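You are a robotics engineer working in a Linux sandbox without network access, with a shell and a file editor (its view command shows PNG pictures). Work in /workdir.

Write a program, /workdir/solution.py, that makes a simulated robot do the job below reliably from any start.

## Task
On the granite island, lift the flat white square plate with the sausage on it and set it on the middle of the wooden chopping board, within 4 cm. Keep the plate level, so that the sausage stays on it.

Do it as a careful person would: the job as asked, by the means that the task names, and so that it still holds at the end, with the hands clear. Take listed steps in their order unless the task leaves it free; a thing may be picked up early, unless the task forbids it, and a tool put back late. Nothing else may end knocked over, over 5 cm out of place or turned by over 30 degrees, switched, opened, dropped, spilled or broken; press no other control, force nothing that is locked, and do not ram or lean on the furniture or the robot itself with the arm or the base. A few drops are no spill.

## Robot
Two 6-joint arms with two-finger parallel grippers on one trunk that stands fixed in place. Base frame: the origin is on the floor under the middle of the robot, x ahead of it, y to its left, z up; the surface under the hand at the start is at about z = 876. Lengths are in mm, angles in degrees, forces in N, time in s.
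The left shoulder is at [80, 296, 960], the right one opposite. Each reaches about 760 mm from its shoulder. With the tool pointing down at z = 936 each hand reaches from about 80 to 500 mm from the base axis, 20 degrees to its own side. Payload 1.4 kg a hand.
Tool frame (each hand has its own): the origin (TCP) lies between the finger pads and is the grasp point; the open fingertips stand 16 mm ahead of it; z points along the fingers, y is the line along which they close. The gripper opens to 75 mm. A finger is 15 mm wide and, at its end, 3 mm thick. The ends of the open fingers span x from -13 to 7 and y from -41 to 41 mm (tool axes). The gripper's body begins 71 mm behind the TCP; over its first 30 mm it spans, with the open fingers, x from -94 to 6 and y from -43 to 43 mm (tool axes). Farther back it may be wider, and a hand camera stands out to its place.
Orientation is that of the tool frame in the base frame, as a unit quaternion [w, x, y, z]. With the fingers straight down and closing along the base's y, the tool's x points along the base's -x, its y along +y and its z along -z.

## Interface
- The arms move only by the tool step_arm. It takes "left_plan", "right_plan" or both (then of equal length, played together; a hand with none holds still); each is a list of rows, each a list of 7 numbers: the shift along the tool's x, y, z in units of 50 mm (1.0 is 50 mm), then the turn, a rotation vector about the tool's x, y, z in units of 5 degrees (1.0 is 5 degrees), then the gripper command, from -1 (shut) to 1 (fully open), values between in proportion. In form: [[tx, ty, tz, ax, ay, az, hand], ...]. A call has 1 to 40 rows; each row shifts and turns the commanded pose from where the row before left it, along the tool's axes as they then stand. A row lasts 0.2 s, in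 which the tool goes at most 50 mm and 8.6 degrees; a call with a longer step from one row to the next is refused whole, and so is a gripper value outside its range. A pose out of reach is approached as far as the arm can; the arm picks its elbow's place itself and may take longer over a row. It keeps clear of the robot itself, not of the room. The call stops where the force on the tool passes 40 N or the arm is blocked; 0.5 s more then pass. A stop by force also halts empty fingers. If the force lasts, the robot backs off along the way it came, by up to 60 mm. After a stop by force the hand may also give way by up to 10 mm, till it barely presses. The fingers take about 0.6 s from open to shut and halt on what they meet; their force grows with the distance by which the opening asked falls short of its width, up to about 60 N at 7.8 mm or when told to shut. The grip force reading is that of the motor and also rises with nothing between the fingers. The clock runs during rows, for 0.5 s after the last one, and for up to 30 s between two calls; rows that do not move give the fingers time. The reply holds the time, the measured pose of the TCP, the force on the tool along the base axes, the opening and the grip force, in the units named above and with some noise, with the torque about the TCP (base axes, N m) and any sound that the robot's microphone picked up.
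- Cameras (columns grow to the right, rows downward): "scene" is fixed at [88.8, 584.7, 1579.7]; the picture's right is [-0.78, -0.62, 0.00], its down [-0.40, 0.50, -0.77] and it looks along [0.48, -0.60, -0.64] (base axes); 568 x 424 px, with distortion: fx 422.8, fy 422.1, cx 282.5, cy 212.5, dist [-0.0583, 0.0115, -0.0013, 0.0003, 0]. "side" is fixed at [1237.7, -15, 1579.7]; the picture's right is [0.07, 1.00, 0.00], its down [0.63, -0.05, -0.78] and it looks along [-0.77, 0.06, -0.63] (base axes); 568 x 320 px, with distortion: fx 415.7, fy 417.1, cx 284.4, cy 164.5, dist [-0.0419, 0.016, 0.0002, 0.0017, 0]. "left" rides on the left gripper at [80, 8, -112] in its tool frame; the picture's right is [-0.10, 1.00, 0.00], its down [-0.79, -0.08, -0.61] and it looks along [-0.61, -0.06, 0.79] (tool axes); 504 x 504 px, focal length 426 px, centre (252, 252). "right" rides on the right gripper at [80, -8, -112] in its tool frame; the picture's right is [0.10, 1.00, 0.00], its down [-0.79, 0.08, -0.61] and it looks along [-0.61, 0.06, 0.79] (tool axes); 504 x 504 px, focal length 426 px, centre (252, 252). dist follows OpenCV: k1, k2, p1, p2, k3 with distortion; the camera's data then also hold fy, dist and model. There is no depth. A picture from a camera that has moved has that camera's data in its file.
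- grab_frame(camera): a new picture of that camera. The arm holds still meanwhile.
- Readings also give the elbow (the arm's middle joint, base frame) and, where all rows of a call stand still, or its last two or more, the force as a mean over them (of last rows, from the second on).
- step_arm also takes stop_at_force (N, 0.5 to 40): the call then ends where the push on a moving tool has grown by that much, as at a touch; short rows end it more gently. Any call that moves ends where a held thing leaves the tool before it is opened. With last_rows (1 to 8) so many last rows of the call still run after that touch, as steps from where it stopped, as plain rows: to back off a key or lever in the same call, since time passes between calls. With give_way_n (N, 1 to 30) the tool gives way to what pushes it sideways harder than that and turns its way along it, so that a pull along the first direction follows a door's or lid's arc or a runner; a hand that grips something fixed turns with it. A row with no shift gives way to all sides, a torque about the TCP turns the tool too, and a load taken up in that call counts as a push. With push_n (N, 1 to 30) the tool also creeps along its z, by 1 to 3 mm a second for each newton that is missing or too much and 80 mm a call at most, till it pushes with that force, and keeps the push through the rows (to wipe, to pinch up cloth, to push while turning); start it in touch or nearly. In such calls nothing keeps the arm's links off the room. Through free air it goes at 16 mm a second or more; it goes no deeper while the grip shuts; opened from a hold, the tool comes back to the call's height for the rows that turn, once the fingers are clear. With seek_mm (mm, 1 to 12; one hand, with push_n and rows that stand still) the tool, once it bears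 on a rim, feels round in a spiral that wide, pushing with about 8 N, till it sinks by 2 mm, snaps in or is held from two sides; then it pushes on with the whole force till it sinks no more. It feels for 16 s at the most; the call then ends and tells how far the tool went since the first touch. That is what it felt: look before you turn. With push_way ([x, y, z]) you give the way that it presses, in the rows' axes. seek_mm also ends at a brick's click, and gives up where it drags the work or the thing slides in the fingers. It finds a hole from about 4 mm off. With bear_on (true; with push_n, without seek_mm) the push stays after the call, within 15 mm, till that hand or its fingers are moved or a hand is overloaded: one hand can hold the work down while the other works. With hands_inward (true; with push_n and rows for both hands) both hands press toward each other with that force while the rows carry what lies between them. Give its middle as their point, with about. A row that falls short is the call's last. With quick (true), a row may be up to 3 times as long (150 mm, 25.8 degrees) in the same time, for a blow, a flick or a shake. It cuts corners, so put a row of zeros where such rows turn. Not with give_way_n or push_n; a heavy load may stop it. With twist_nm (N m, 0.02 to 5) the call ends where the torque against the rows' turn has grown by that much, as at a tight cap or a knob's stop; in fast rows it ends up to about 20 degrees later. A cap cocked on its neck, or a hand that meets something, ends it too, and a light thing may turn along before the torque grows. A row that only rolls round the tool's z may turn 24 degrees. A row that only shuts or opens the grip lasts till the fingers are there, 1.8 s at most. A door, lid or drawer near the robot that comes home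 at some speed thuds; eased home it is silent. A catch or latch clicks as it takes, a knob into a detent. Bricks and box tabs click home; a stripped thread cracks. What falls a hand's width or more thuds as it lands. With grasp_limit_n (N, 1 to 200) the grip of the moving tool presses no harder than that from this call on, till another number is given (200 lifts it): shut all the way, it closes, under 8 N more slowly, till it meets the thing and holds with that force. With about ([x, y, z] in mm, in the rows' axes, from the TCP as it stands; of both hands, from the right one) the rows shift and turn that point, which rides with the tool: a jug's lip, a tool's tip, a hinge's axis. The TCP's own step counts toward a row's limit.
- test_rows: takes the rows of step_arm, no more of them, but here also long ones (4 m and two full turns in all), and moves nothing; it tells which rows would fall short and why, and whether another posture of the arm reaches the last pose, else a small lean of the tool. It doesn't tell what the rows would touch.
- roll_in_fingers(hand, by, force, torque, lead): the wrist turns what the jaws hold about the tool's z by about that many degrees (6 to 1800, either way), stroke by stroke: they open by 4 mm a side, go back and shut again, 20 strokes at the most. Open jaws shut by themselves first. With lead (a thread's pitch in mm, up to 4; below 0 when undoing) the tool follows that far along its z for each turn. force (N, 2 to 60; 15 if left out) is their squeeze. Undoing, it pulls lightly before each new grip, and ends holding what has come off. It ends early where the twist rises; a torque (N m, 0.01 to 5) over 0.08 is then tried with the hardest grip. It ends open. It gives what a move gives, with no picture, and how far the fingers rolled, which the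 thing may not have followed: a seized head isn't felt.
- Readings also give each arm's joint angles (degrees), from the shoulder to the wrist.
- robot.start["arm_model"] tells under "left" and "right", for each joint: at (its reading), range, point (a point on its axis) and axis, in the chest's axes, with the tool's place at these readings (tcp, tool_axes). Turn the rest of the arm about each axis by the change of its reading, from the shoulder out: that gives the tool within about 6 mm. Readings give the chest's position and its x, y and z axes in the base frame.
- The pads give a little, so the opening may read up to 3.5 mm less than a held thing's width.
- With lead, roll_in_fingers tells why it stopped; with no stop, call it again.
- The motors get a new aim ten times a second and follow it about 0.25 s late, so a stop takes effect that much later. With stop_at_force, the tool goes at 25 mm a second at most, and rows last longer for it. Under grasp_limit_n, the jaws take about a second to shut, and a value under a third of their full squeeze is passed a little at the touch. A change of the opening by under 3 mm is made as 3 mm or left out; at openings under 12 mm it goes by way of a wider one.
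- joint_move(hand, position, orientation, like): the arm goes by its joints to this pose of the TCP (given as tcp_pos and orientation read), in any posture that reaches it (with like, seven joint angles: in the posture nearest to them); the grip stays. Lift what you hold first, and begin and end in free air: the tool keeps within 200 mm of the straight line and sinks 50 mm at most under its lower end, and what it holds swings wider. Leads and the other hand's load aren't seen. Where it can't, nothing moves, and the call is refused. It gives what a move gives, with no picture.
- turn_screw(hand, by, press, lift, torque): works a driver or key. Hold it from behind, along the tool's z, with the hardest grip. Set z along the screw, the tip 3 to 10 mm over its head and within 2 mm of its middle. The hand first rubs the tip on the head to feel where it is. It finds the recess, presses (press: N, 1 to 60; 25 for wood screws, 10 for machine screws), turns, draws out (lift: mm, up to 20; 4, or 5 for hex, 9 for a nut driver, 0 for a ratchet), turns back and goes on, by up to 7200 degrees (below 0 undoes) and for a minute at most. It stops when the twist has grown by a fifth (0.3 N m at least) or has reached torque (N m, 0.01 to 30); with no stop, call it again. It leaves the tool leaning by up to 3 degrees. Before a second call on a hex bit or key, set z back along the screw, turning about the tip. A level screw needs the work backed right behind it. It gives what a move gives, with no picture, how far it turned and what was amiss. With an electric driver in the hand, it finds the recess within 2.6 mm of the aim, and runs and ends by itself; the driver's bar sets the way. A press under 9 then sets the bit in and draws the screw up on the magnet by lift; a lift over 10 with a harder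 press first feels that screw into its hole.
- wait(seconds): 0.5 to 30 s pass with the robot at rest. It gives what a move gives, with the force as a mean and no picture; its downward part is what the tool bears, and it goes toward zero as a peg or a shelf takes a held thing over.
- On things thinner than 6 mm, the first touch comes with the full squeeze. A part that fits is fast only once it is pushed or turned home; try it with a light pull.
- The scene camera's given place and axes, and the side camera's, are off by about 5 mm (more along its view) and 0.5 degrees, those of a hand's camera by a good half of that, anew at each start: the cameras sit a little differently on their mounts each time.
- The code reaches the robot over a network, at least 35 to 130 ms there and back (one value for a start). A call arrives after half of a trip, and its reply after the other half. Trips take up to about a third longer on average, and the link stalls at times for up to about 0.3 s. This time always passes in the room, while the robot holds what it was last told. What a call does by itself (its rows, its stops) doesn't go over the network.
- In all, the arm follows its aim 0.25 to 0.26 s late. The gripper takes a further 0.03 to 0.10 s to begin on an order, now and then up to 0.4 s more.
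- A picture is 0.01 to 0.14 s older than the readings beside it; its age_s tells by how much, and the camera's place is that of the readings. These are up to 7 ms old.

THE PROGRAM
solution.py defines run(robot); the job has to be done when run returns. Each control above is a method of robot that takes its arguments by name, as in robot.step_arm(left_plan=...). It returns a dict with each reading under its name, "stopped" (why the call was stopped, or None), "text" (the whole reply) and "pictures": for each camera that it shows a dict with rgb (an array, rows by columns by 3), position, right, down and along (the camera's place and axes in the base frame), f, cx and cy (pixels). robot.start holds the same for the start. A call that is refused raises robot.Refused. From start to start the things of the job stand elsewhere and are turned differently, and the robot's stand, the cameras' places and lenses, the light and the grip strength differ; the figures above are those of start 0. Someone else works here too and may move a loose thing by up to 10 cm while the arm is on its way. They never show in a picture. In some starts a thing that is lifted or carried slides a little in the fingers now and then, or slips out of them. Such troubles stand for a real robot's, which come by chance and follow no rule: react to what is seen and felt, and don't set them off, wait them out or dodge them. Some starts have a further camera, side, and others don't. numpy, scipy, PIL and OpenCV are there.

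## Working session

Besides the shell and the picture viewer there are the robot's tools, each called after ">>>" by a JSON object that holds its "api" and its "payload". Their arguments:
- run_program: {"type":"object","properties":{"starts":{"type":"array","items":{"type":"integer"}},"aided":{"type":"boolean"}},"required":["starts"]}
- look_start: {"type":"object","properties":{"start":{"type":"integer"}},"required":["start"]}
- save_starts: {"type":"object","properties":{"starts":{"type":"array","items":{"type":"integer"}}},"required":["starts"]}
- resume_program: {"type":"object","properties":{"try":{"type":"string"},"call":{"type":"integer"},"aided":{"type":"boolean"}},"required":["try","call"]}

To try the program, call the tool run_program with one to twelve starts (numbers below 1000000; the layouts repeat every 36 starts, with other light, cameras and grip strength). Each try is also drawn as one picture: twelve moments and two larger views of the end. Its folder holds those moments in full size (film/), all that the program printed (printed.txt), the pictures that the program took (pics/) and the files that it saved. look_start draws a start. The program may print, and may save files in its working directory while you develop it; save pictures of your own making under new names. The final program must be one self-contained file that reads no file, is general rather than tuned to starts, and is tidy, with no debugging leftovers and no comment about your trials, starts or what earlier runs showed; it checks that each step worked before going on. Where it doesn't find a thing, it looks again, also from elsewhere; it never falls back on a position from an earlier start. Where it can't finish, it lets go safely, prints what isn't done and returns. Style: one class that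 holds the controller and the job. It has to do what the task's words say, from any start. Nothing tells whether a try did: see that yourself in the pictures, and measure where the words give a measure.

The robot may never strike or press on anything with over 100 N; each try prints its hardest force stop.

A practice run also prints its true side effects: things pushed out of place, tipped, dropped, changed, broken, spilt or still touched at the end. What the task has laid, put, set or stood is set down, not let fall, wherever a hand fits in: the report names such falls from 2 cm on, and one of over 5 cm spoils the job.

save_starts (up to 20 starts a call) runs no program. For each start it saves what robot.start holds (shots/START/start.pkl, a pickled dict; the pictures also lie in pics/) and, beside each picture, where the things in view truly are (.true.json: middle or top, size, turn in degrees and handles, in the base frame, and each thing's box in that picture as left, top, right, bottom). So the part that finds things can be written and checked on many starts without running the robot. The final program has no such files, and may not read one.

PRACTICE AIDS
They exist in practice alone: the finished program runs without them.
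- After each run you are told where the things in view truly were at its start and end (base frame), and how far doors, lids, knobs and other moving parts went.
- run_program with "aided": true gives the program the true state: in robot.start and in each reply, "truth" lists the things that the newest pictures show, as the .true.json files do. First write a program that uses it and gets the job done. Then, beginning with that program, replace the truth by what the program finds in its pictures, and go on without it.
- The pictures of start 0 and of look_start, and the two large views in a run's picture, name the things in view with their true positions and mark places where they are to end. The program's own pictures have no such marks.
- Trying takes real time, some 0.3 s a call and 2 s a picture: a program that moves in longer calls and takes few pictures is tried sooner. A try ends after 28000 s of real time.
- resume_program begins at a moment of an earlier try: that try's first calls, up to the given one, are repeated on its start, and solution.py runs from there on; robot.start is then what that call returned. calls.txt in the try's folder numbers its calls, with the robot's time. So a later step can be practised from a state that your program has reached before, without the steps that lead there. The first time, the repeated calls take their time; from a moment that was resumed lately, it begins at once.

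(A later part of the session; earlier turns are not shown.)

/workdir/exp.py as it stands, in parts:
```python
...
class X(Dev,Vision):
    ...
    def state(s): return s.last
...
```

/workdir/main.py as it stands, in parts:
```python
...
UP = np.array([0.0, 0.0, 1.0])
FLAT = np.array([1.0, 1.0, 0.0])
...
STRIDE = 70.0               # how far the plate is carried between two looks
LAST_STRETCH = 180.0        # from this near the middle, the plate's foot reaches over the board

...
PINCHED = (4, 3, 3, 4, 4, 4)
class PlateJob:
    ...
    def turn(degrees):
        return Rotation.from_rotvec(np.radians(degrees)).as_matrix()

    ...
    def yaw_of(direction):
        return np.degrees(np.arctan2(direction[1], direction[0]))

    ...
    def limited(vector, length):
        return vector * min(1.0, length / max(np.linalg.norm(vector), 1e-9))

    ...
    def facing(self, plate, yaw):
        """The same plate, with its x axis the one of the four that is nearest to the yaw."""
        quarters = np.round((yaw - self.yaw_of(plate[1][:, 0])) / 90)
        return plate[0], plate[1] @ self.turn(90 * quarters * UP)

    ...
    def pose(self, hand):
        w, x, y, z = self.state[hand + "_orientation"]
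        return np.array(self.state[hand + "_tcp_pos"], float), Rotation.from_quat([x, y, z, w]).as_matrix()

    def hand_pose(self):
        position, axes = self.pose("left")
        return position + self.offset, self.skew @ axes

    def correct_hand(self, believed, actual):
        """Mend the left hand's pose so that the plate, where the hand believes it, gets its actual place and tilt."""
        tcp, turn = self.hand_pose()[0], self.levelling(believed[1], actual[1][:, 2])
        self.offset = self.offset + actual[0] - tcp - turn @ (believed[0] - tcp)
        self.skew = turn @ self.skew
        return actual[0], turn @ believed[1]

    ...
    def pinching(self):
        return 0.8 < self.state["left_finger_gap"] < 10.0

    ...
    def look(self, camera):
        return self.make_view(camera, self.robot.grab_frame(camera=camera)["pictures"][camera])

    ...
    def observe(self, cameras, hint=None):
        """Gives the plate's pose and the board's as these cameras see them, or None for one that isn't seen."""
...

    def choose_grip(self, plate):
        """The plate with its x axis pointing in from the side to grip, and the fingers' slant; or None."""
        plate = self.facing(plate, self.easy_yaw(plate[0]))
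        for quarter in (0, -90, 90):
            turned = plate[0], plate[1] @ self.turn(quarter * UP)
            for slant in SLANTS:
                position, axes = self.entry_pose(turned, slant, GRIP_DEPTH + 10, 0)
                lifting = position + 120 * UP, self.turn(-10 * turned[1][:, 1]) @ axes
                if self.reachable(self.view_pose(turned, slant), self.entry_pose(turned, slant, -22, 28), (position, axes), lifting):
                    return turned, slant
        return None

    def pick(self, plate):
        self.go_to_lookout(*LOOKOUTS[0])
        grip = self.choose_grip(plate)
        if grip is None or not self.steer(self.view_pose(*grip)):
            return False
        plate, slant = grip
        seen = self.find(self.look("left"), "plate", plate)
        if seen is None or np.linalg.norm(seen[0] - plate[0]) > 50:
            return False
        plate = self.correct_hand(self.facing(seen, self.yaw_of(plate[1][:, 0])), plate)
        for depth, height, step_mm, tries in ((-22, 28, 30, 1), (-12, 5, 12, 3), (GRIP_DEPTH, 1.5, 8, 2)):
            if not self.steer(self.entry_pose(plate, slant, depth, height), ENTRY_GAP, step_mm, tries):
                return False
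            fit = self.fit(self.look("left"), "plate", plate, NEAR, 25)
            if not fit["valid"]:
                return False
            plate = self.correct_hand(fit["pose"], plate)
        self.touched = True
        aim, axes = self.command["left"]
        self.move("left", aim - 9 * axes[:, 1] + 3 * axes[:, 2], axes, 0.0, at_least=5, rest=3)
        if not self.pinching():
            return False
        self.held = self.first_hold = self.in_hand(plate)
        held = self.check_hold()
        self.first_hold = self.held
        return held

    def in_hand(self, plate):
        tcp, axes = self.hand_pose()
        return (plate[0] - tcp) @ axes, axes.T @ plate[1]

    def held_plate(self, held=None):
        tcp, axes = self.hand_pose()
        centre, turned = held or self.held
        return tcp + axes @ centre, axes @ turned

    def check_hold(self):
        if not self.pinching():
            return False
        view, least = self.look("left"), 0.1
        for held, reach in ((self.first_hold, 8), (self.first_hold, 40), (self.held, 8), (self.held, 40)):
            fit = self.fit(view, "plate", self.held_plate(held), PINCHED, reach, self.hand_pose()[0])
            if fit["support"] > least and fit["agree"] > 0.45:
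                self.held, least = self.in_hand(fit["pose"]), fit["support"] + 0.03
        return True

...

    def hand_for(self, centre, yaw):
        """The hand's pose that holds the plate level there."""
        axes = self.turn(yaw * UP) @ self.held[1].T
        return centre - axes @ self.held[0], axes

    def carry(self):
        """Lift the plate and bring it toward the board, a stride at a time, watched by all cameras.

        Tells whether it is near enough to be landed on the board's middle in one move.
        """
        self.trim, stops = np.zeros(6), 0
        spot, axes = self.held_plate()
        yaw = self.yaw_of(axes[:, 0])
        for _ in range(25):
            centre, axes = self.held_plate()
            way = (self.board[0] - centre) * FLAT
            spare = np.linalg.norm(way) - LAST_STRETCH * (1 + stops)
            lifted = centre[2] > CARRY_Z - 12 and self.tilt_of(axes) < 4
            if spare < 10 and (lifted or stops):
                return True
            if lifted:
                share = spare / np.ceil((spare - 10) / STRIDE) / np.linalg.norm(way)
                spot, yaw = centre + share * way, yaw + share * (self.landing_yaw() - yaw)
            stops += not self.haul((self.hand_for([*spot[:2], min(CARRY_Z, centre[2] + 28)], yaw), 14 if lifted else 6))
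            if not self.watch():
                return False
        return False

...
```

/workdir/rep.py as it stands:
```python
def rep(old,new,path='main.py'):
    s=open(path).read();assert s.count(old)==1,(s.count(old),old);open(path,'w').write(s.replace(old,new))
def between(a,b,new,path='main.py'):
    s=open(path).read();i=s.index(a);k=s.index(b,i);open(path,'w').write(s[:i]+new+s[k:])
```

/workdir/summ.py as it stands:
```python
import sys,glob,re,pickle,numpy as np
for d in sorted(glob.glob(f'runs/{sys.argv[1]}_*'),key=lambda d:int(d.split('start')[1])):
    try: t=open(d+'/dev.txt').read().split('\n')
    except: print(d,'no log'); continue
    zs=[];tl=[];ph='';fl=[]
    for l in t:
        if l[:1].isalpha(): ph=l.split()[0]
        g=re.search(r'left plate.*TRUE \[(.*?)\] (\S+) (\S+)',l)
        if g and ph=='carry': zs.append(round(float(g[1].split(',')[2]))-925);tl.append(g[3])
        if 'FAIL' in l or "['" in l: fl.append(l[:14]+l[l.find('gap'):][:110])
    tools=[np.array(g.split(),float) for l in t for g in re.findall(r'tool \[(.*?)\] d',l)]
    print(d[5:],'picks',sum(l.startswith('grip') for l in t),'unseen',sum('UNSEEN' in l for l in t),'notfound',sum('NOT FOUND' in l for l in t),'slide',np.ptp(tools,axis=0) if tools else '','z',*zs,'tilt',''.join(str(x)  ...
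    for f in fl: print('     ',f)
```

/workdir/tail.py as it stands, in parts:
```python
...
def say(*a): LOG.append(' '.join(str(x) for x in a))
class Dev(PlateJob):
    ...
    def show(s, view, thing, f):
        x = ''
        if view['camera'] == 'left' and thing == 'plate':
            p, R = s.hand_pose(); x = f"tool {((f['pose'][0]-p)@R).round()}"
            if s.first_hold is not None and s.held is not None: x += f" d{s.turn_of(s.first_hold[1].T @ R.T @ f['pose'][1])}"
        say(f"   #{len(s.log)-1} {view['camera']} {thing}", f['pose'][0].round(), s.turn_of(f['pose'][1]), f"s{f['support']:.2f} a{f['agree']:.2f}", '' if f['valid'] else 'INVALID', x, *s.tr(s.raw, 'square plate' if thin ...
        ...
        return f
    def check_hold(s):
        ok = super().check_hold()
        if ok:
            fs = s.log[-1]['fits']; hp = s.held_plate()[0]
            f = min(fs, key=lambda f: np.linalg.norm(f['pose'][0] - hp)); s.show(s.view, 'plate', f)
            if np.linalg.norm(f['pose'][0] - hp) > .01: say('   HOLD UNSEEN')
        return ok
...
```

```bash
cd /workdir && python summ.py 028; for s in 110 103; do echo == $s; awk '/^SLIP/{f=1} f' runs/028_start$s/dev.txt | grep -v -E "board|side" | cut -c1-175 | head -24; done
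```

```text
028_start100 picks 1 unseen 0 notfound 0 slide [2. 2. 2.] z 29 39 39 40 39 tilt 21000
028_start101 picks 1 unseen 0 notfound 0 slide [2. 6. 4.] z 26 40 40 39 38 tilt 11010
028_start103 picks 1 unseen 1 notfound 0 slide [10. 15.  8.] z 32 34 36 40 36 tilt 11101
028_start104 picks 1 unseen 0 notfound 0 slide [2. 7. 5.] z 25 38 42 41 38 44 tilt 101011
028_start110 picks 1 unseen 1 notfound 0 slide [7. 3. 4.] z 43 57 20 42 34 39 tilt 1(11)1200
== 110
SLIP 8.6 None [ -3.3  -2.1 -38.6] []
   #10 left plate [538. -37. 972.] [-0.1  1.3  1.7] s0.01 a0.04 INVALID tool [ 3. 47. 83.] d[0.1 2.  1.3] TRUE [533.0, -40.0, 939.0] 90.0 12
   HOLD UNSEEN
   #11 scene plate [539. -35. 953.] [ 0.3 12.  -0. ] s0.85 a1.00   TRUE [533.0, -40.0, 939.0] 90.0 12
carry l t36.2 [444.  10. 976.] lag [ -4.  -0. -29.] trim-10 oz-9 [ 4.  5. -2.] Fz -3.8 gap 2.9 52.9  
   #13 left plate [559.  27. 973.] [-0.3  1.1  3.1] s0.33 a1.00  tool [ 6. 47. 85.] d[0.7 2.1 3.2] TRUE [555.0, 14.0, 982.0] 90.0 11
   #14 scene plate [559.  18. 992.] [ -1.6 -10.3   0.2] s0.84 a0.94   TRUE [555.0, 14.0, 982.0] 90.0 11
carry l t39.7 [438.  19. 963.] lag [ -9.   2. -45.] trim-10 oz-9 [ 5.  7. -3.] Fz -9.1 gap 2.9 53.2  
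   #16 left plate [557.  24. 961.] [0.7 1.4 2. ] s0.33 a1.00  tool [ 7. 48. 85.] d[1.  2.  3.6] TRUE [547.0, 23.0, 945.0] 89.0 1
   #17 scene plate [553.  27. 956.] [ 0.3  1.5 -0.7] s0.82 a0.95   TRUE [547.0, 23.0, 945.0] 89.0 1
carry l t42.4 [447.  14. 980.] lag [ -8.  -1. -48.] trim-3 oz-12 [ 5.  7. -3.] Fz -9.0 gap 2.9 53.0  
   #19 left plate [561.  21. 977.] [-0.5 -0.9  1.3] s0.33 a1.00  tool [ 6. 47. 85.] d[1.  2.  3.1] TRUE [557.0, 17.0, 967.0] 89.0 2
   #20 scene plate [563.  20. 977.] [-0.8 -1.3 -0.8] s0.84 a0.96   TRUE [557.0, 17.0, 967.0] 89.0 2
carry l t45.8 [457.  70. 975.] lag [ -8.  -0. -43.] trim-4 oz-12 [ 4.  7. -2.] Fz -7.6 gap 2.9 52.8  
   #22 left plate [573.  80. 971.] [0.2 0.3 3.6] s0.33 a1.00  tool [ 6. 47. 85.] d[1.1 2.  3.3] TRUE [566.0, 76.0, 959.0] 91.0 0
   #23 scene plate [572.  80. 970.] [-0.4  0.6  1.3] s0.83 a0.96   TRUE [566.0, 76.0, 959.0] 91.0 0
carry l t49.0 [469. 128. 979.] lag [ -8.   0. -44.] trim-2 oz-13 [ 4.  8. -2.] Fz -4.6 gap 2.9 53.4  
   #25 left plate [583. 140. 974.] [-0.   0.   5.6] s0.33 a1.00  tool [ 6. 48. 85.] d[1.1 1.9 3.2] TRUE [577.0, 138.0, 964.0] 93.0 0
   #26 scene plate [583. 141. 975.] [-0.5 -0.   3.3] s0.84 a0.96   TRUE [577.0, 138.0, 964.0] 93.0 0
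set_down l t56.4 [504. 294. 959.] lag [ 1. -0. -3.] trim-1 oz-12 [ 1.  0. -1.] Fz -0.3 gap 2.9 53.0  
set_down l t57.6 [504. 294. 958.] lag [ 1. -0.  6.] trim0 oz-12 [ 1. -0. -0.] Fz 4.8 gap 2.9 53.0  
   #28 left plate [616. 316. 955.] [ 0.6 -0.4 10.9] s0.32 a0.98  tool [ 7. 48. 85.] d[1.1 1.8 3.3] TRUE [611.0, 313.0, 949.0] 99.0 1
   #29 scene plate [617. 317. 960.] [-0.6 -1.   8.6] s0.86 a0.96   TRUE [611.0, 314.0, 949.0] 99.0 1
let_go l t61.1 [509. 294. 967.] lag [ 2. -1.  2.] trim0 oz-9 [ 0. -1. -0.] Fz -1.5 gap 32.0 0.0  
== 103
SLIP 8.6 None [ -5.   -0.8 -57.5] []
   #13 left plate [613. -99. 962.] [ 0.2  8.6 -2.9] s0.15 a0.52 INVALID tool [ 8. 34. 92.] d[ 0.8  9.7 -1.4] TRUE [628.0, -83.0, 946.0] 93.0 11
   #14 scene plate [616. -90. 958.] [ 1.3 11.3  2.8] s0.82 a1.00   TRUE [628.0, -83.0, 946.0] 93.0 11
carry l t39.9 [553. -40. 972.] lag [ -4.  -2. -45.] trim-3 oz-7 [ 5.  7. -2.] Fz -2.1 gap 9.0 12.6  
   #16 left plate [640. -34. 972.] [-0.5  0.1  0.6] s0.14 a0.50 INVALID tool [ 8. 34. 92.] d[ 0.2 10.1 -1.6] TRUE [651.0, -31.0, 961.0] 97.0 1
   #17 scene plate [639. -35. 971.] [-0.6  1.1  6.5] s0.84 a1.00   TRUE [651.0, -30.0, 960.0] 97.0 1
carry l t43.2 [561.  18. 976.] lag [ -5.  -0. -61.] trim-1 oz-8 [ 6.  9. -1.] Fz -8.3 gap 9.0 12.5  
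   #19 left plate [647.  22. 975.] [1.4 0.1 0.4] s0.12 a0.44 INVALID tool [ 6. 34. 92.] d[ 1.6  9.9 -2.6] TRUE [660.0, 29.0, 965.0] 98.0 0
   HOLD UNSEEN
   #20 scene plate [648.  23. 976.] [-0.4  0.7  7.3] s0.84 a1.00   TRUE [660.0, 29.0, 965.0] 98.0 0
set_down l t51.0 [586. 194. 952.] lag [-1.  1. -7.] trim-2 oz-7 [-0.  1. -0.] Fz -2.1 gap 3.1 26.7  
set_down l t52.4 [585. 194. 952.] lag [-1.  1.  7.] trim2 oz-7 [-0.  0.  0.] Fz 5.4 gap 2.9 26.5  
   #22 left plate [669. 210. 965.] [ 1.3 -8.5  7.7] s0.28 a0.88  tool [14. 47. 85.] d[1.7 1.2 2.3] TRUE [682.0, 211.0, 965.0] 100.0 13
   #23 scene plate [672. 208. 972.] [ -0.8 -11.6   9.8] s0.71 a0.85   TRUE [682.0, 211.0, 965.0] 100.0 13
carry l t56.5 [586. 192. 974.] lag [-14.   0. -69.] trim0 oz-5 [ 2. 11. -1.] Fz -8.5 gap 3.1 27.1  
   #25 left plate [674. 205. 973.] [-0.7  0.6  8.4] s0.28 a0.90  tool [16. 47. 85.] d[1.9 1.1 3.2] TRUE [683.0, 207.0, 961.0] 100.0 1
   #26 scene plate [671. 200. 975.] [-1.5  1.2  9.7] s0.72 a0.91   TRUE [683.0, 207.0, 963.0] 100.0 1
set_down l t61.3 [589. 191. 955.] lag [ 1. -1. -2.] trim0 oz-4 [ 0.  0. -0.] Fz 0.0 gap 2.9 26.8  
set_down l t62.5 [588. 192. 954.] lag [0. 0. 6.] trim1 oz-4 [ 0. -0. -1.] Fz 0.8 gap 2.9 26.9  
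   #28 left plate [674. 199. 957.] [ 0.  -0.7  8.2] s0.28 a0.88  tool [14. 48. 85.] d[1.7 0.9 2.4] TRUE [686.0, 211.0, 949.0] 101.0 2
   #29 scene plate [674. 203. 962.] [-0.2 -0.6 10.8] s0.74 a0.92   TRUE [686.0, 211.0, 949.0] 101.0 2
let_go l t65.8 [593. 192. 965.] lag [2. 0. 5.] trim1 oz-2 [ 0. -1. -0.] Fz -1.7 gap 31.9 0.1  
withdraw l t67.7 [545. 182. 965.] lag [ 3. -1.  1.] trim1 oz-2 [-0. -0. -0.] Fz 0.1 gap 31.9 0.0  
withdraw l t69.1 [ 523.  176. 1045.] lag [ 0. -3. -5.] trim1 oz-2 [ 0.  1. -0.] Fz -3.3 gap 31.9 0.0  
```

```bash
cd /workdir && cat > ed.py <<'EOF'
from rep import rep, between
between('''        self.held = self.first_hold = self.in_hand(plate)
        held = self.check_hold()''', '''    def in_hand(''', '''        self.held = self.first_hold = self.see_hold([self.in_hand(plate)]) or self.in_hand(plate)
        return True

''')
between('''    def check_hold(self):''', '''    def hand_for(''', '''    def see_hold(self, guesses):
        """The plate's pose in the hand as the hand's camera shows it, starting from these guesses; or None."""
        view, best, least = self.look("left"), None, 0.1
        for guess in guesses:
            for reach in (8, 40):
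                fit = self.fit(view, "plate", self.held_plate(guess), PINCHED, reach, self.hand_pose()[0])
                if fit["support"] > least and fit["agree"] > 0.45:
                    best, least = self.in_hand(fit["pose"]), fit["support"] + 0.03
        return best

    def watch(self):
        """Bring the hold, the held plate's place and the board's up to date. Tells whether the plate is still held."""
        if not self.pinching():
            return False
        believed = self.held_plate()
        plate = self.observe(self.mounts, believed)[0]
        if plate is None or np.linalg.norm(plate[0] - believed[0]) > 80:
            self.held = self.see_hold([self.first_hold, self.held]) or self.held
            return True
        from_afar = self.in_hand(self.facing(plate, self.yaw_of(believed[1][:, 0])))
        self.held = self.see_hold([self.first_hold, self.held, from_afar]) or from_afar
        self.correct_hand(self.held_plate(), plate)
        return True

''')
rep('''            if spare < 10 and (lifted or stops):
                return True
''', '''            if spare < 10 and (lifted or stops):
                return True
            if (self.held[0] - self.first_hold[0]) @ self.first_hold[1][:, 0] > MOST_SLIDE:
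                return spare < 80
''')
rep('''LAST_STRETCH = 180.0 ''', '''MOST_SLIDE = 10.0           # a plate that has slid this far out of the fingers is set down and gripped anew
LAST_STRETCH = 180.0 ''')
between('    def check_hold(s):', '    def choose_grip(s', '''    def see_hold(s, guesses):
        h = super().see_hold(guesses)
        fs = s.log[-1]['fits']
        if h is None: s.show(s.view, 'plate', max(fs, key=lambda f: f['support'])); say('   HOLD UNSEEN')
        else: s.show(s.view, 'plate', min(fs, key=lambda f: np.linalg.norm(f['pose'][0] - s.held_plate(h)[0])))
        return h
''', 'tail.py')
EOF
python ed.py; cat > scan.py <<'EOF'
import glob,re
for f in sorted(glob.glob('runs/0*/dev.txt')):
    if int(f[5:8]) in (27,28): continue
    g=[(float(a),float(b)) for a,b in re.findall(r'^(?:carry|set_down).* gap (\S+) (\S+)',open(f).read(),re.M)]
    if g:
        gs=[a for a,b in g]; fs=[b for a,b in g]
        if max(gs)-min(gs)>0.35 or max(fs)-min(fs)>3: print(f,min(gs),max(gs),min(fs),max(fs))
EOF
python scan.py
cat > tail_moved.py <<'EOF'

import os
class Dist(Dev):
    first = True
    def survey(s):
        p = super().survey()
        if s.first:
            s.first = False
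            rng = np.random.default_rng(int.from_bytes(os.urandom(4), 'little'))
            d = s.turn(rng.uniform(0, 360) * UP) @ [rng.uniform(25, 100), 0, 0]; a = rng.uniform(-20, 20)
            e = s.turn(rng.uniform(0, 360) * UP) @ [rng.uniform(25, 100), 0, 0]
            print('believed off by', d.round(), round(a), 'board', e.round())
            s.board = s.board[0] + e, s.board[1]
            return p[0] + d, s.turn(a * UP) @ p[1]
        return p
Dev = Dist
EOF
cat main.py tail.py tail_moved.py > solution.py; python -c "import solution"
```

```text
runs/008_start29/dev.txt 2.6 3.0 54.7 55.3
runs/020_start51/dev.txt 2.9 2.9 47.2 53.5
```

>>> {"api": "run_program", "payload": {"starts": [100,101,103,104,110,111], "aided": true}}

```text
start 100: the program ran to its end; ended at 59 s after 57 calls; force stops 0; side effects: none; picture: runs/029_start100/film.png
truly, at the start (base frame, mm): square plate middle [528.0, -37.0, 925.0], turned 90.0 degrees; board top [683.0, 341.0, 936.0], turned 5.0 degrees; onion middle [453.0, -224.0, 947.0], turned 109.0 degrees; onion middle [517.0, -280.0, 952.0], turned 89.0 degrees; spice dish middle [217.0, 510.0, 930.0], turned 90.0 degrees; square bowl middle [525.0, -431.0, 945.0], turned 84.0 degrees; bay leaf middle [242.0, 537.0, 935.0], turned 48.0 degrees; smoked sausage middle [526.0, -38.0, 934.0]; tomato middle [607.0, -198.0, 948.0]; bay leaf middle [206.0, 545.0, 936.0], turned 108.0 degrees; tomato middle [675.0, -310.0, 947.0]; utensil crock middle [340.0, 620.0, 994.0], turned 90.0 degrees; vegetable cupboard drawer middle [595.0, -17.0, 758.0], slid to 0.0 (shut 0.0, open 370.0); wooden board middle [683.0, 341.0, 925.0], turned 5.0 degrees
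truly, at the end (base frame, mm): square plate middle [680.0, 349.0, 947.0], turned 99.0 degrees; board top [683.0, 341.0, 936.0], turned 5.0 degrees; onion middle [453.0, -224.0, 947.0], turned 109.0 degrees; square bowl middle [525.0, -431.0, 945.0], turned 84.0 degrees; onion middle [517.0, -280.0, 952.0], turned 89.0 degrees; spice dish middle [217.0, 510.0, 930.0], turned 90.0 degrees; bay leaf middle [242.0, 537.0, 935.0], turned 48.0 degrees; bay leaf middle [206.0, 545.0, 936.0], turned 108.0 degrees; smoked sausage middle [678.0, 347.0, 956.0]; wooden board middle [683.0, 341.0, 925.0], turned 5.0 degrees; tomato middle [607.0, -198.0, 948.0]; utensil crock middle [340.0, 620.0, 994.0], turned 90.0 degrees; vegetable cupboard drawer middle [595.0, -17.0, 758.0], slid to 0.0 (shut 0.0, open 370.0); tomato middle [675.0, -310.0, 947.0]
truly, parts that move: vegetable cupboard drawer slides from 0 (shut) to 370 (open) mm: 0 at the start, 0 to 0 on the way, 0 at the end
believed off by [ 54. -67.   0.] -8 board [ 16. -26.   0.]
Done: the plate stands 7 mm from the board's middle.

start 101: the program ran to its end; ended at 52 s after 56 calls; force stops 0; side effects: none; picture: runs/029_start101/film.png
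truly, at the start (base frame, mm): square plate middle [528.0, 13.0, 925.0], turned 90.0 degrees; board top [550.0, 360.0, 936.0], turned -130.0 degrees; spice dish middle [217.0, 560.0, 930.0], turned 90.0 degrees; bay leaf middle [242.0, 587.0, 935.0], turned 48.0 degrees; bay leaf middle [206.0, 595.0, 936.0], turned 108.0 degrees; onion middle [453.0, -174.0, 947.0], turned 109.0 degrees; onion middle [517.0, -230.0, 952.0], turned 89.0 degrees; utensil crock middle [340.0, 670.0, 994.0], turned 90.0 degrees; square bowl middle [525.0, -381.0, 945.0], turned 84.0 degrees; tomato middle [607.0, -148.0, 948.0]; wooden board middle [550.0, 360.0, 925.0], turned -130.0 degrees; smoked sausage middle [526.0, 12.0, 934.0]; tomato middle [675.0, -260.0, 947.0]; ladle middle [540.0, -605.0, 958.0], turned -178.0 degrees; vegetable cupboard drawer middle [595.0, 33.0, 758.0], slid to 0.0 (shut 0.0, open 370.0)
truly, at the end (base frame, mm): square plate middle [552.0, 364.0, 947.0], turned 102.0 degrees; board top [550.0, 360.0, 936.0], turned -130.0 degrees; smoked sausage middle [549.0, 362.0, 956.0]; square bowl middle [525.0, -381.0, 945.0], turned 84.0 degrees; wooden board middle [550.0, 360.0, 925.0], turned -130.0 degrees; ladle middle [540.0, -605.0, 958.0], turned -178.0 degrees; onion middle [453.0, -174.0, 947.0], turned 109.0 degrees; onion middle [517.0, -230.0, 952.0], turned 89.0 degrees; olive oil bottle middle [270.0, -750.0, 1058.0], turned 100.0 degrees; spice dish middle [217.0, 560.0, 930.0], turned 90.0 degrees; bay leaf middle [242.0, 587.0, 935.0], turned 48.0 degrees; vegetable cupboard drawer middle [595.0, 33.0, 758.0], slid to 0.0 (shut 0.0, open 370.0); bay leaf middle [206.0, 595.0, 936.0], turned 108.0 degrees; tomato middle [607.0, -148.0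, 948.0]
truly, parts that move: vegetable cupboard drawer slides from 0 (shut) to 370 (open) mm: 0 at the start, 0 to 0 on the way, 0 at the end
believed off by [37. -1.  0.] -7 board [-87. -32.   0.]
Done: the plate stands 4 mm from the board's middle.

start 103: the program ran to its end; ended at 61 s after 59 calls; force stops 0; side effects: none; picture: runs/029_start103/film.png
truly, at the start (base frame, mm): square plate middle [628.0, -137.0, 925.0], turned 90.0 degrees; board top [684.0, 207.0, 936.0], turned -107.0 degrees; onion middle [553.0, -324.0, 947.0], turned 109.0 degrees; spice dish middle [317.0, 410.0, 930.0], turned 90.0 degrees; bay leaf middle [342.0, 437.0, 935.0], turned 48.0 degrees; bay leaf middle [306.0, 445.0, 936.0], turned 108.0 degrees; onion middle [617.0, -380.0, 952.0], turned 89.0 degrees; smoked sausage middle [626.0, -138.0, 934.0]; tomato middle [707.0, -298.0, 948.0]; utensil crock middle [440.0, 520.0, 994.0], turned 90.0 degrees; square bowl middle [625.0, -531.0, 945.0], turned 84.0 degrees; vegetable cupboard drawer middle [695.0, -117.0, 758.0], slid to 0.0 (shut 0.0, open 370.0); wooden board middle [684.0, 207.0, 925.0], turned -107.0 degrees; tomato middle [775.0, -410.0, 947.0]
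truly, at the end (base frame, mm): square plate middle [684.0, 209.0, 947.0], turned 97.0 degrees; board top [684.0, 207.0, 936.0], turned -107.0 degrees; spice dish middle [317.0, 410.0, 930.0], turned 90.0 degrees; bay leaf middle [342.0, 437.0, 935.0], turned 48.0 degrees; bay leaf middle [306.0, 445.0, 936.0], turned 108.0 degrees; onion middle [553.0, -324.0, 947.0], turned 109.0 degrees; utensil crock middle [440.0, 520.0, 994.0], turned 90.0 degrees; smoked sausage middle [682.0, 207.0, 956.0]; wooden board middle [684.0, 207.0, 925.0], turned -107.0 degrees; onion middle [617.0, -380.0, 952.0], turned 89.0 degrees; square bowl middle [625.0, -531.0, 945.0], turned 84.0 degrees
truly, parts that move: vegetable cupboard drawer slides from 0 (shut) to 370 (open) mm: 0 at the start, 0 to 0 on the way, 0 at the end
believed off by [74. 40.  0.] -5 board [-94.  11.   0.]
Done: the plate stands 3 mm from the board's middle.

start 104: the program ran to its end; ended at 59 s after 65 calls; force stops 0; side effects: none; picture: runs/029_start104/film.png
truly, at the start (base frame, mm): square plate middle [528.0, -37.0, 925.0], turned 90.0 degrees; board top [765.0, 385.0, 936.0], turned 92.0 degrees; onion middle [453.0, -224.0, 947.0], turned 109.0 degrees; onion middle [517.0, -280.0, 952.0], turned 89.0 degrees; spice dish middle [217.0, 510.0, 930.0], turned 90.0 degrees; square bowl middle [525.0, -431.0, 945.0], turned 84.0 degrees; bay leaf middle [242.0, 537.0, 935.0], turned 48.0 degrees; smoked sausage middle [526.0, -38.0, 934.0]; tomato middle [607.0, -198.0, 948.0]; bay leaf middle [206.0, 545.0, 936.0], turned 108.0 degrees; tomato middle [675.0, -310.0, 947.0]; utensil crock middle [340.0, 620.0, 994.0], turned 90.0 degrees; vegetable cupboard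 drawer middle [595.0, -17.0, 758.0], slid to 0.0 (shut 0.0, open 370.0); ladle middle [540.0, -655.0, 958.0], turned -178.0 degrees
truly, at the end (base frame, mm): square plate middle [766.0, 391.0, 947.0], turned 101.0 degrees; board top [765.0, 385.0, 936.0], turned 92.0 degrees; onion middle [453.0, -224.0, 947.0], turned 109.0 degrees; square bowl middle [525.0, -431.0, 945.0], turned 84.0 degrees; onion middle [517.0, -280.0, 952.0], turned 89.0 degrees; ladle middle [540.0, -655.0, 958.0], turned -178.0 degrees; spice dish middle [217.0, 510.0, 930.0], turned 90.0 degrees; bay leaf middle [242.0, 537.0, 935.0], turned 48.0 degrees; bay leaf middle [206.0, 545.0, 936.0], turned 108.0 degrees; olive oil bottle middle [270.0, -800.0, 1058.0], turned 100.0 degrees; tomato middle [607.0, -198.0, 948.0]; utensil crock middle [340.0, 620.0, 994.0], turned 90.0 degrees; vegetable cupboard drawer middle [595.0, -17.0, 758.0], slid to 0.0 (shut 0.0, open 370.0); tomato middle [675.0, -310.0, 947.0]; lid middle [270.0, -800.0, 1195.0], turned 100.0 degrees
truly, parts that move: vegetable cupboard drawer slides from 0 (shut) to 370 (open) mm: 0 at the start, 0 to 0 on the way, 0 at the end
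believed off by [-50.  79.   0.] -6 board [-47.  21.   0.]
Done: the plate stands 7 mm from the board's middle.

start 110: the program ran to its end; ended at 54 s after 49 calls; force stops 0; side effects: none; picture: runs/029_start110/film.png
truly, at the start (base frame, mm): square plate middle [528.0, -37.0, 925.0], turned 90.0 degrees; board top [608.0, 313.0, 936.0], turned 9.0 degrees; onion middle [453.0, -224.0, 947.0], turned 109.0 degrees; onion middle [517.0, -280.0, 952.0], turned 89.0 degrees; spice dish middle [217.0, 510.0, 930.0], turned 90.0 degrees; square bowl middle [525.0, -431.0, 945.0], turned 84.0 degrees; bay leaf middle [242.0, 537.0, 935.0], turned 48.0 degrees; smoked sausage middle [526.0, -38.0, 934.0]; tomato middle [607.0, -198.0, 948.0]; wooden board middle [608.0, 313.0, 925.0], turned 9.0 degrees; bay leaf middle [206.0, 545.0, 936.0], turned 108.0 degrees; tomato middle [675.0, -310.0, 947.0]; utensil crock middle [340.0, 620.0, 994.0], turned 90.0 degrees; vegetable cupboard drawer middle [595.0, -17.0, 758.0], slid to 0.0 (shut 0.0, open 370.0); ladle middle [540.0, -655.0, 958.0], turned -178.0 degrees
truly, at the end (base frame, mm): square plate middle [611.0, 312.0, 947.0], turned 96.0 degrees; board top [608.0, 313.0, 936.0], turned 9.0 degrees; onion middle [453.0, -224.0, 947.0], turned 109.0 degrees; square bowl middle [525.0, -431.0, 945.0], turned 84.0 degrees; onion middle [517.0, -280.0, 952.0], turned 89.0 degrees; smoked sausage middle [608.0, 311.0, 956.0]; wooden board middle [608.0, 313.0, 925.0], turned 9.0 degrees; spice dish middle [217.0, 510.0, 930.0], turned 90.0 degrees; ladle middle [540.0, -655.0, 958.0], turned -178.0 degrees; bay leaf middle [242.0, 537.0, 935.0], turned 48.0 degrees; bay leaf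 middle [206.0, 545.0, 936.0], turned 108.0 degrees; olive oil bottle middle [270.0, -800.0, 1058.0], turned 100.0 degrees; tomato middle [607.0, -198.0, 948.0]; utensil crock middle [340.0, 620.0, 994.0], turned 90.0 degrees; vegetable cupboard drawer middle [595.0, -17.0, 758.0], slid to 0.0 (shut 0.0, open 370.0); tomato middle [675.0, -310.0, 947.0]
truly, parts that move: vegetable cupboard drawer slides from 0 (shut) to 370 (open) mm: 0 at the start, 0 to 0 on the way, 0 at the end
believed off by [-15. -40.   0.] 1 board [-62.  32.   0.]
Done: the plate stands 2 mm from the board's middle.

start 111: the program ran to its end; ended at 56 s after 57 calls; force stops 0; side effects: none; picture: runs/029_start111/film.png
truly, at the start (base frame, mm): square plate middle [528.0, -87.0, 925.0], turned 90.0 degrees; board top [687.0, 278.0, 936.0], turned 36.0 degrees; bay leaf middle [242.0, 487.0, 935.0], turned 48.0 degrees; bay leaf middle [206.0, 495.0, 936.0], turned 108.0 degrees; spice dish middle [217.0, 460.0, 930.0], turned 90.0 degrees; utensil crock middle [340.0, 570.0, 994.0], turned 90.0 degrees; onion middle [453.0, -274.0, 947.0], turned 109.0 degrees; onion middle [517.0, -330.0, 952.0], turned 89.0 degrees; square bowl middle [525.0, -481.0, 945.0], turned 84.0 degrees; smoked sausage middle [526.0, -88.0, 934.0]; tomato middle [607.0, -248.0, 948.0]; tomato middle [675.0, -360.0, 947.0]; vegetable cupboard drawer middle [595.0, -67.0, 758.0], slid to 0.0 (shut 0.0, open 370.0); wooden spoon middle [440.0, 810.0, 922.0], turned 94.0 degrees; ladle middle [540.0, -705.0, 958.0], turned -178.0 degrees
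truly, at the end (base frame, mm): square plate middle [691.0, 281.0, 947.0], turned 93.0 degrees; board top [687.0, 278.0, 936.0], turned 36.0 degrees; onion middle [453.0, -274.0, 947.0], turned 109.0 degrees; onion middle [517.0, -330.0, 952.0], turned 89.0 degrees; square bowl middle [525.0, -481.0, 945.0], turned 84.0 degrees; spice dish middle [217.0, 460.0, 930.0], turned 90.0 degrees; bay leaf middle [242.0, 487.0, 935.0], turned 48.0 degrees; bay leaf middle [206.0, 495.0, 936.0], turned 108.0 degrees; ladle middle [540.0, -705.0, 958.0], turned -178.0 degrees; utensil crock middle [340.0, 570.0, 994.0], turned 90.0 degrees; smoked sausage middle [689.0, 280.0, 956.0]; wooden board middle [687.0, 278.0, 925.0], turned 36.0 degrees; tomato middle [607.0, -248.0, 948.0]; tomato middle [675.0, -360.0, 947.0]
truly, parts that move: vegetable cupboard drawer slides from 0 (shut) to 370 (open) mm: 0 at the start, 0 to 0 on the way, 0 at the end
believed off by [ 31. -20.   0.] -12 board [-11. -36.   0.]
Done: the plate stands 6 mm from the board's middle.
```

```bash
cd /workdir && python summ.py 029; cat > tail_slip.py <<'EOF'

import os
class Dist(Dev):
    n = 0
    rng = np.random.default_rng(int.from_bytes(os.urandom(4), 'little'))
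    at = rng.integers(3, 6)
    def haul(s, *g, **k):
        s.n += 1
        if s.n == s.at:
            if k.get('unload'):
                c, a = s.held_plate(); super().haul((s.hand_for(c + s.limited((s.board[0] - c) * FLAT, s.rng.uniform(20, 130)), s.yaw_of(a[:, 0])), 14))
            p, R = s.command['left']; d = -45 * s.held_plate()[1][:, 0] - 30 * UP
            row = list(d @ R / 50) + [0., 0., 0.]
            s.state = r = s.robot.step_arm(left_plan=[[0.] * 6 + [-.4], row + [-.4]] + [[0.] * 6 + [-.4]] * 3 + [[0.] * 6 + [-1.]] * 5, quick=True)
            s.command['left'] = p + d, R
            print('slip', s.n, k, r['stopped'], r['left_finger_gap'], r['left_grasp_force'])
            say('SLIP', s.state['left_finger_gap'], s.state['stopped'], s.pose('left')[0] - s.command['left'][0], [l for l in r['text'].split('\n') if 'sound' in l or 'thud' in l])
            if r['stopped'] or not s.pinching(): s.command['left'] = s.pose('left'); return False
            return True
        return super().haul(*g, **k)
Dev = Dist
EOF
cat main.py tail.py tail_slip.py > solution.py; python -c "import solution"
```

```text
029_start100 picks 2 unseen 0 notfound 1 slide [2. 1. 0.] z 27 40 39 40 39 tilt 10000
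029_start101 picks 2 unseen 0 notfound 0 slide [1. 1. 0.] z 24 38 39 39 39 tilt 20111
029_start103 picks 2 unseen 0 notfound 0 slide [1. 2. 1.] z 23 39 41 40 43 tilt 21101
029_start104 picks 2 unseen 0 notfound 0 slide [2. 1. 1.] z 25 40 41 42 41 44 41 tilt 2110110
029_start110 picks 1 unseen 0 notfound 0 slide [1. 1. 1.] z 27 46 36 38 37 tilt 11101
029_start111 picks 2 unseen 0 notfound 0 slide [0. 2. 1.] z 26 41 40 41 42 tilt 11011
```

>>> {"api": "run_program", "payload": {"starts": [100,101,103,110], "aided": true}}

```text
start 100: the program ran to its end; ended at 83 s after 80 calls; force stops 0; side effects: none; picture: runs/030_start100/film.png
truly, at the start (base frame, mm): square plate middle [528.0, -37.0, 925.0], turned 90.0 degrees; board top [683.0, 341.0, 936.0], turned 5.0 degrees; onion middle [453.0, -224.0, 947.0], turned 109.0 degrees; onion middle [517.0, -280.0, 952.0], turned 89.0 degrees; spice dish middle [217.0, 510.0, 930.0], turned 90.0 degrees; square bowl middle [525.0, -431.0, 945.0], turned 84.0 degrees; bay leaf middle [242.0, 537.0, 935.0], turned 48.0 degrees; smoked sausage middle [526.0, -38.0, 934.0]; tomato middle [607.0, -198.0, 948.0]; bay leaf middle [206.0, 545.0, 936.0], turned 108.0 degrees; tomato middle [675.0, -310.0, 947.0]; utensil crock middle [340.0, 620.0, 994.0], turned 90.0 degrees; vegetable cupboard drawer middle [595.0, -17.0, 758.0], slid to 0.0 (shut 0.0, open 370.0); wooden board middle [683.0, 341.0, 925.0], turned 5.0 degrees
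truly, at the end (base frame, mm): square plate middle [677.0, 348.0, 947.0], turned 99.0 degrees; board top [683.0, 341.0, 936.0], turned 5.0 degrees; onion middle [453.0, -224.0, 947.0], turned 109.0 degrees; square bowl middle [525.0, -431.0, 945.0], turned 84.0 degrees; onion middle [517.0, -280.0, 952.0], turned 89.0 degrees; spice dish middle [217.0, 510.0, 930.0], turned 90.0 degrees; bay leaf middle [242.0, 537.0, 935.0], turned 48.0 degrees; bay leaf middle [206.0, 545.0, 936.0], turned 108.0 degrees; smoked sausage middle [681.0, 348.0, 956.0]; wooden board middle [683.0, 341.0, 925.0], turned 5.0 degrees; tomato middle [607.0, -198.0, 948.0]; utensil crock middle [340.0, 620.0, 994.0], turned 90.0 degrees; tomato middle [675.0, -310.0, 947.0]; vegetable cupboard drawer middle [595.0, -17.0, 758.0], slid to 0.0 (shut 0.0, open 370.0)
truly, parts that move: vegetable cupboard drawer slides from 0 (shut) to 370 (open) mm: 0 at the start, 0 to 0 on the way, 0 at the end
slip 3 {} None 0.0 39.9
Done: the plate stands 9 mm from the board's middle.

start 101: the program ran to its end; ended at 72 s after 76 calls; force stops 0; side effects: none; picture: runs/030_start101/film.png
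truly, at the start (base frame, mm): square plate middle [528.0, 13.0, 925.0], turned 90.0 degrees; board top [550.0, 360.0, 936.0], turned -130.0 degrees; spice dish middle [217.0, 560.0, 930.0], turned 90.0 degrees; bay leaf middle [242.0, 587.0, 935.0], turned 48.0 degrees; bay leaf middle [206.0, 595.0, 936.0], turned 108.0 degrees; onion middle [453.0, -174.0, 947.0], turned 109.0 degrees; onion middle [517.0, -230.0, 952.0], turned 89.0 degrees; utensil crock middle [340.0, 670.0, 994.0], turned 90.0 degrees; square bowl middle [525.0, -381.0, 945.0], turned 84.0 degrees; tomato middle [607.0, -148.0, 948.0]; wooden board middle [550.0, 360.0, 925.0], turned -130.0 degrees; smoked sausage middle [526.0, 12.0, 934.0]; tomato middle [675.0, -260.0, 947.0]; ladle middle [540.0, -605.0, 958.0], turned -178.0 degrees; vegetable cupboard drawer middle [595.0, 33.0, 758.0], slid to 0.0 (shut 0.0, open 370.0)
truly, at the end (base frame, mm): square plate middle [551.0, 366.0, 947.0], turned 100.0 degrees; board top [550.0, 360.0, 936.0], turned -130.0 degrees; square bowl middle [525.0, -381.0, 945.0], turned 84.0 degrees; wooden board middle [550.0, 360.0, 925.0], turned -130.0 degrees; smoked sausage middle [562.0, 359.0, 956.0]; ladle middle [540.0, -605.0, 958.0], turned -178.0 degrees; onion middle [453.0, -174.0, 947.0], turned 109.0 degrees; onion middle [517.0, -230.0, 952.0], turned 89.0 degrees; olive oil bottle middle [270.0, -750.0, 1058.0], turned 100.0 degrees; spice dish middle [217.0, 560.0, 930.0], turned 90.0 degrees; bay leaf middle [242.0, 587.0, 935.0], turned 48.0 degrees; vegetable cupboard drawer middle [595.0, 33.0, 758.0], slid to 0.0 (shut 0.0, open 370.0); bay leaf middle [206.0, 595.0, 936.0], turned 108.0 degrees; tomato middle [607.0, -148.0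, 948.0]
truly, parts that move: vegetable cupboard drawer slides from 0 (shut) to 370 (open) mm: 0 at the start, 0 to 0 on the way, 0 at the end
slip 5 {} None 2.6 54.3
Done: the plate stands 6 mm from the board's middle.

start 103: the program ran to its end; ended at 77 s after 71 calls; force stops 0; side effects: none; picture: runs/030_start103/film.png
truly, at the start (base frame, mm): square plate middle [628.0, -137.0, 925.0], turned 90.0 degrees; board top [684.0, 207.0, 936.0], turned -107.0 degrees; onion middle [553.0, -324.0, 947.0], turned 109.0 degrees; spice dish middle [317.0, 410.0, 930.0], turned 90.0 degrees; bay leaf middle [342.0, 437.0, 935.0], turned 48.0 degrees; bay leaf middle [306.0, 445.0, 936.0], turned 108.0 degrees; onion middle [617.0, -380.0, 952.0], turned 89.0 degrees; smoked sausage middle [626.0, -138.0, 934.0]; tomato middle [707.0, -298.0, 948.0]; utensil crock middle [440.0, 520.0, 994.0], turned 90.0 degrees; square bowl middle [625.0, -531.0, 945.0], turned 84.0 degrees; vegetable cupboard drawer middle [695.0, -117.0, 758.0], slid to 0.0 (shut 0.0, open 370.0); wooden board middle [684.0, 207.0, 925.0], turned -107.0 degrees; tomato middle [775.0, -410.0, 947.0]
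truly, at the end (base frame, mm): square plate middle [683.0, 209.0, 947.0], turned 87.0 degrees; board top [684.0, 207.0, 936.0], turned -107.0 degrees; spice dish middle [317.0, 410.0, 930.0], turned 90.0 degrees; bay leaf middle [342.0, 437.0, 935.0], turned 48.0 degrees; bay leaf middle [306.0, 445.0, 936.0], turned 108.0 degrees; onion middle [553.0, -324.0, 947.0], turned 109.0 degrees; utensil crock middle [440.0, 520.0, 994.0], turned 90.0 degrees; smoked sausage middle [682.0, 207.0, 956.0]; onion middle [617.0, -380.0, 952.0], turned 89.0 degrees; wooden board middle [684.0, 207.0, 925.0], turned -107.0 degrees; square bowl middle [625.0, -531.0, 945.0], turned 84.0 degrees
truly, parts that move: vegetable cupboard drawer slides from 0 (shut) to 370 (open) mm: 0 at the start, 0 to 0 on the way, 0 at the end
slip 3 {} None 0.0 41.5
Done: the plate stands 4 mm from the board's middle.

start 110: the program ran to its end; ended at 73 s after 69 calls; force stops 0; side effects: none; picture: runs/030_start110/film.png
truly, at the start (base frame, mm): square plate middle [528.0, -37.0, 925.0], turned 90.0 degrees; board top [608.0, 313.0, 936.0], turned 9.0 degrees; onion middle [453.0, -224.0, 947.0], turned 109.0 degrees; onion middle [517.0, -280.0, 952.0], turned 89.0 degrees; spice dish middle [217.0, 510.0, 930.0], turned 90.0 degrees; square bowl middle [525.0, -431.0, 945.0], turned 84.0 degrees; bay leaf middle [242.0, 537.0, 935.0], turned 48.0 degrees; smoked sausage middle [526.0, -38.0, 934.0]; tomato middle [607.0, -198.0, 948.0]; wooden board middle [608.0, 313.0, 925.0], turned 9.0 degrees; bay leaf middle [206.0, 545.0, 936.0], turned 108.0 degrees; tomato middle [675.0, -310.0, 947.0]; utensil crock middle [340.0, 620.0, 994.0], turned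 90.0 degrees; vegetable cupboard drawer middle [595.0, -17.0, 758.0], slid to 0.0 (shut 0.0, open 370.0); ladle middle [540.0, -655.0, 958.0], turned -178.0 degrees
truly, at the end (base frame, mm): square plate middle [613.0, 307.0, 947.0], turned 95.0 degrees; board top [609.0, 314.0, 936.0], turned 9.0 degrees; onion middle [453.0, -224.0, 947.0], turned 109.0 degrees; square bowl middle [525.0, -431.0, 945.0], turned 84.0 degrees; onion middle [517.0, -280.0, 952.0], turned 89.0 degrees; smoked sausage middle [613.0, 306.0, 956.0]; wooden board middle [609.0, 314.0, 925.0], turned 9.0 degrees; spice dish middle [217.0, 510.0, 930.0], turned 90.0 degrees; ladle middle [540.0, -655.0, 958.0], turned -178.0 degrees; bay leaf middle [242.0, 537.0, 935.0], turned 48.0 degrees; bay leaf middle [206.0, 545.0, 936.0], turned 108.0 degrees; olive oil bottle middle [270.0, -800.0, 1058.0], turned 100.0 degrees; tomato middle [607.0, -198.0, 948.0]; utensil crock middle [340.0, 620.0, 994.0], turned 90.0 degrees; vegetable cupboard drawer middle [595.0, -17.0, 758.0], slid to 0.0 (shut 0.0, open 370.0); tomato middle [675.0, -310.0, 947.0]
truly, parts that move: vegetable cupboard drawer slides from 0 (shut) to 370 (open) mm: 0 at the start, 0 to 0 on the way, 0 at the end
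slip 5 {'unload': True} None 0.0 40.5
Done: the plate stands 7 mm from the board's middle.
```

```bash
cd /workdir && python summ.py 030; for s in 101; do echo == $s; awk '/^SLIP/{f=1} f' runs/030_start$s/dev.txt | grep -v -E "board|side" | cut -c1-175 | head -12; done;  awk '/^SLIP/{f=1} f' runs/030_start110/dev.txt | grep -v -E "board|side" | cut -c1-175 | head -8
```

```text
030_start100 picks 2 unseen 0 notfound 0 slide [5. 1. 1.] z 27 43 34 43 40 41 40 tilt 2101001
030_start101 picks 2 unseen 0 notfound 0 slide [ 9. 15. 42.] z 25 39 37 40 34 39 tilt 101111
      set_down l t34gap 0.0 42.5 FAIL stopped in row 4 (left hand): the held thing left the tool; the commanded pose is now the me
030_start103 picks 2 unseen 0 notfound 0 slide [13.  1.  0.] z 37 31 35 43 41 tilt 11111
030_start110 picks 2 unseen 0 notfound 0 slide [9. 1. 2.] z 26 37 37 39 36 tilt 11112
== 101
SLIP 2.6 None [ 0.7 -0.5 -6.6] []
   #19 scene plate [567. 122. 960.] [-2.2  1.7  6.6] s1.00 a1.00   TRUE [537.0, 125.0, 950.0] 96.0 3
   #21 left plate [566. 115. 958.] [-3.2  2.7  5. ] s0.17 a0.49 INVALID tool [ -5.  33. 124.] d[-0.   8.8 -0.8] TRUE [537.0, 125.0, 950.0] 96.0 3
set_down l t34.5 [ 408.  113. 1003.] lag [0. 0. 0.] trim-1 oz-5 [0. 0. 0.] Fz 0.6 gap 0.0 42.5 FAIL stopped in row 4 (left hand): the held thing left the tool; the commanded p
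let_go l t36.4 [ 408.  114. 1005.] lag [-1.  0. -5.] trim-1 oz-5 [1. 0. 0.] Fz -1.8 gap 31.6 0.0  
go_to_lookout l t38.0 [ 329.  200. 1027.] lag [-1.  0. -3.] trim-1 oz-5 [ 0. -0.  0.] Fz -4.6 gap 31.6 0.0  
   #22 scene plate [575. 116. 946.] [12.2  1.8 12.6] s0.99 a0.99   TRUE [548.0, 122.0, 940.0] 102.0 13
go_to_lookout l t39.7 [ 329.  201. 1027.] lag [-1.  1. -3.] trim-1 oz-5 [ 0. -0.  0.] Fz -2.4 gap 31.6 0.1  
grip (13, 0)
pick l t41.0 [ 374.  159. 1083.] lag [-2.  2. -1.] trim-1 oz-5 [-0.  0. -0.] Fz -3.9 gap 31.6 0.0  
   #24 left plate [586. 122. 951.] [14.3  1.7 12.1] s0.60 a0.87  tool [-75.   1. 207.] TRUE [548.0, 122.0, 940.0] 102.0 13
pick l t43.0 [414.  79. 988.] lag [-1.  3. -1.] trim-1 oz-6 [-0.  1.  0.] Fz 0.4 gap 31.6 0.1  
SLIP 0.0 None [ 1.2  0.6 -1.4] []
let_go l t40.5 [457. 190. 994.] lag [-2.  1. -5.] trim-1 oz-8 [0. 0. 0.] Fz -2.7 gap 32.1 0.1  
go_to_lookout l t41.9 [ 329.  199. 1025.] lag [-1. -1. -5.] trim-1 oz-8 [1. 0. 0.] Fz -2.4 gap 32.1 0.1  
   #19 scene plate [595. 206. 955.] [-0.4 -0.1  4.4] s1.00 a1.00   TRUE [588.0, 204.0, 947.0] 95.0 0
go_to_lookout l t43.8 [ 329.  200. 1025.] lag [-1. -0. -5.] trim-1 oz-8 [1. 0. 0.] Fz -1.5 gap 32.1 0.1  
grip (5, 0)
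pick l t45.4 [ 422.  272. 1091.] lag [-3.  1. -3.] trim-1 oz-8 [ 0. -0. -0.] Fz -4.5 gap 32.1 0.1  
   #21 left plate [599. 213. 951.] [0.1 1.  5.7] s0.57 a0.84  tool [-78.  -5. 208.] TRUE [588.0, 204.0, 947.0] 95.0 0
```

```bash
cd /workdir && cat > scan2.py <<'EOF'
import glob,re,numpy as np
out={}
for f in sorted(glob.glob('runs/0*/dev.txt')):
    if not 18<=int(f[5:8])<=28: continue
    t=open(f).read()
    a=re.search(r'#0 scene plate \[(.*?)\]',t); b=re.search(r'left plate \[(.*?)\]',t)
    if a and b:
        d=np.array(b[1].split(),float)-np.array(a[1].split(),float); out[f.split('start')[1][:-8]]=d
for k,d in sorted(out.items(),key=lambda x:-np.linalg.norm(x[1]))[:10]: print(k,d,round(np.linalg.norm(d)))
print(len(out),np.std(list(out.values()),0),np.mean(list(out.values()),0))
EOF
python scan2.py; head -14 runs/030_start101/dev.txt | cut -c1-150
```

```text
62 [  2. -29.  21.] 36
60 [ 13. -17.  26.] 34
58 [-22. -21.  13.] 33
55 [  5.  19. -26.] 33
40 [  0. -27.  18.] 32
56 [-11.  -4.  30.] 32
101 [-18.  -1.  20.] 27
111 [-7. 21. -9.] 24
54 [  6.   4. -21.] 22
49 [ 7. -2. 20.] 21
28 [ 8.99624355 12.94035572 14.26641554] [ 0.17857143 -0.89285714  2.57142857]
rise r t1.4 [ 299. -245.  990.] lag [-1. -1. -5.] trim0 oz0 [-0.  1. -0.] Fz -3.0 gap 75.1 0.1  
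work r t3.0 [ 250. -404.  994.] lag [ 0. -4. -1.] trim0 oz0 [-1.  0. -0.] Fz 1.8 gap 75.1 0.0  
   #0 scene plate [550.   5. 925.] [-0.3 -0.7  0.8] s1.00 a1.00   TRUE [528.0, 13.0, 925.0] 90.0 0
   #0 scene board [581. 357. 936.] [-0.1 -0.2 50. ] s1.00 a1.00   TRUE [550.0, 360.0, 936.0] -130.0 None
   #1 side plate [532.  14. 939.] [0.1 0.3 1. ] s0.95 a0.95   TRUE [528.0, 13.0, 925.0] 90.0 0
   #1 side board [578. 365. 938.] [ 0.2  0.  50. ] s0.97 a0.99   TRUE [550.0, 360.0, 936.0] -130.0 None
go_to_lookout l t7.4 [ 329.  201. 1031.] lag [-1.  1.  1.] trim0 oz0 [-0.  0.  0.] Fz -0.1 gap 31.9 0.1  
grip (1, 0)
pick l t8.8 [ 406.   91. 1060.] lag [-1.  2.  0.] trim0 oz0 [-0.  0. -0.] Fz -3.5 gap 31.9 0.2  
   #2 left plate [532.   4. 945.] [-1.8 -1.3  0.6] s0.70 a1.00  tool [-88. -13. 171.] TRUE [528.0, 13.0, 925.0] 90.0 0
pick l t10.7 [389.   5. 974.] lag [-1.  0.  5.] trim0 oz-3 [-0.  0. -0.] Fz 1.6 gap 31.9 0.1  
   #3 left plate [557.   6. 936.] [-0.6  0.   0.6] s0.43 a1.00  tool [ -3.  32. 138.] TRUE [528.0, 13.0, 925.0] 90.0 0
pick l t12.0 [395.   1. 948.] lag [-1. -2.  6.] trim0 oz-3 [-0. -0. -0.] Fz 1.3 gap 31.9 0.0  
pick l t13.0 [396.   2. 946.] lag [-1. -2.  5.] trim0 oz-3 [-1. -1.  0.] Fz 1.1 gap 31.9 0.1  
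```

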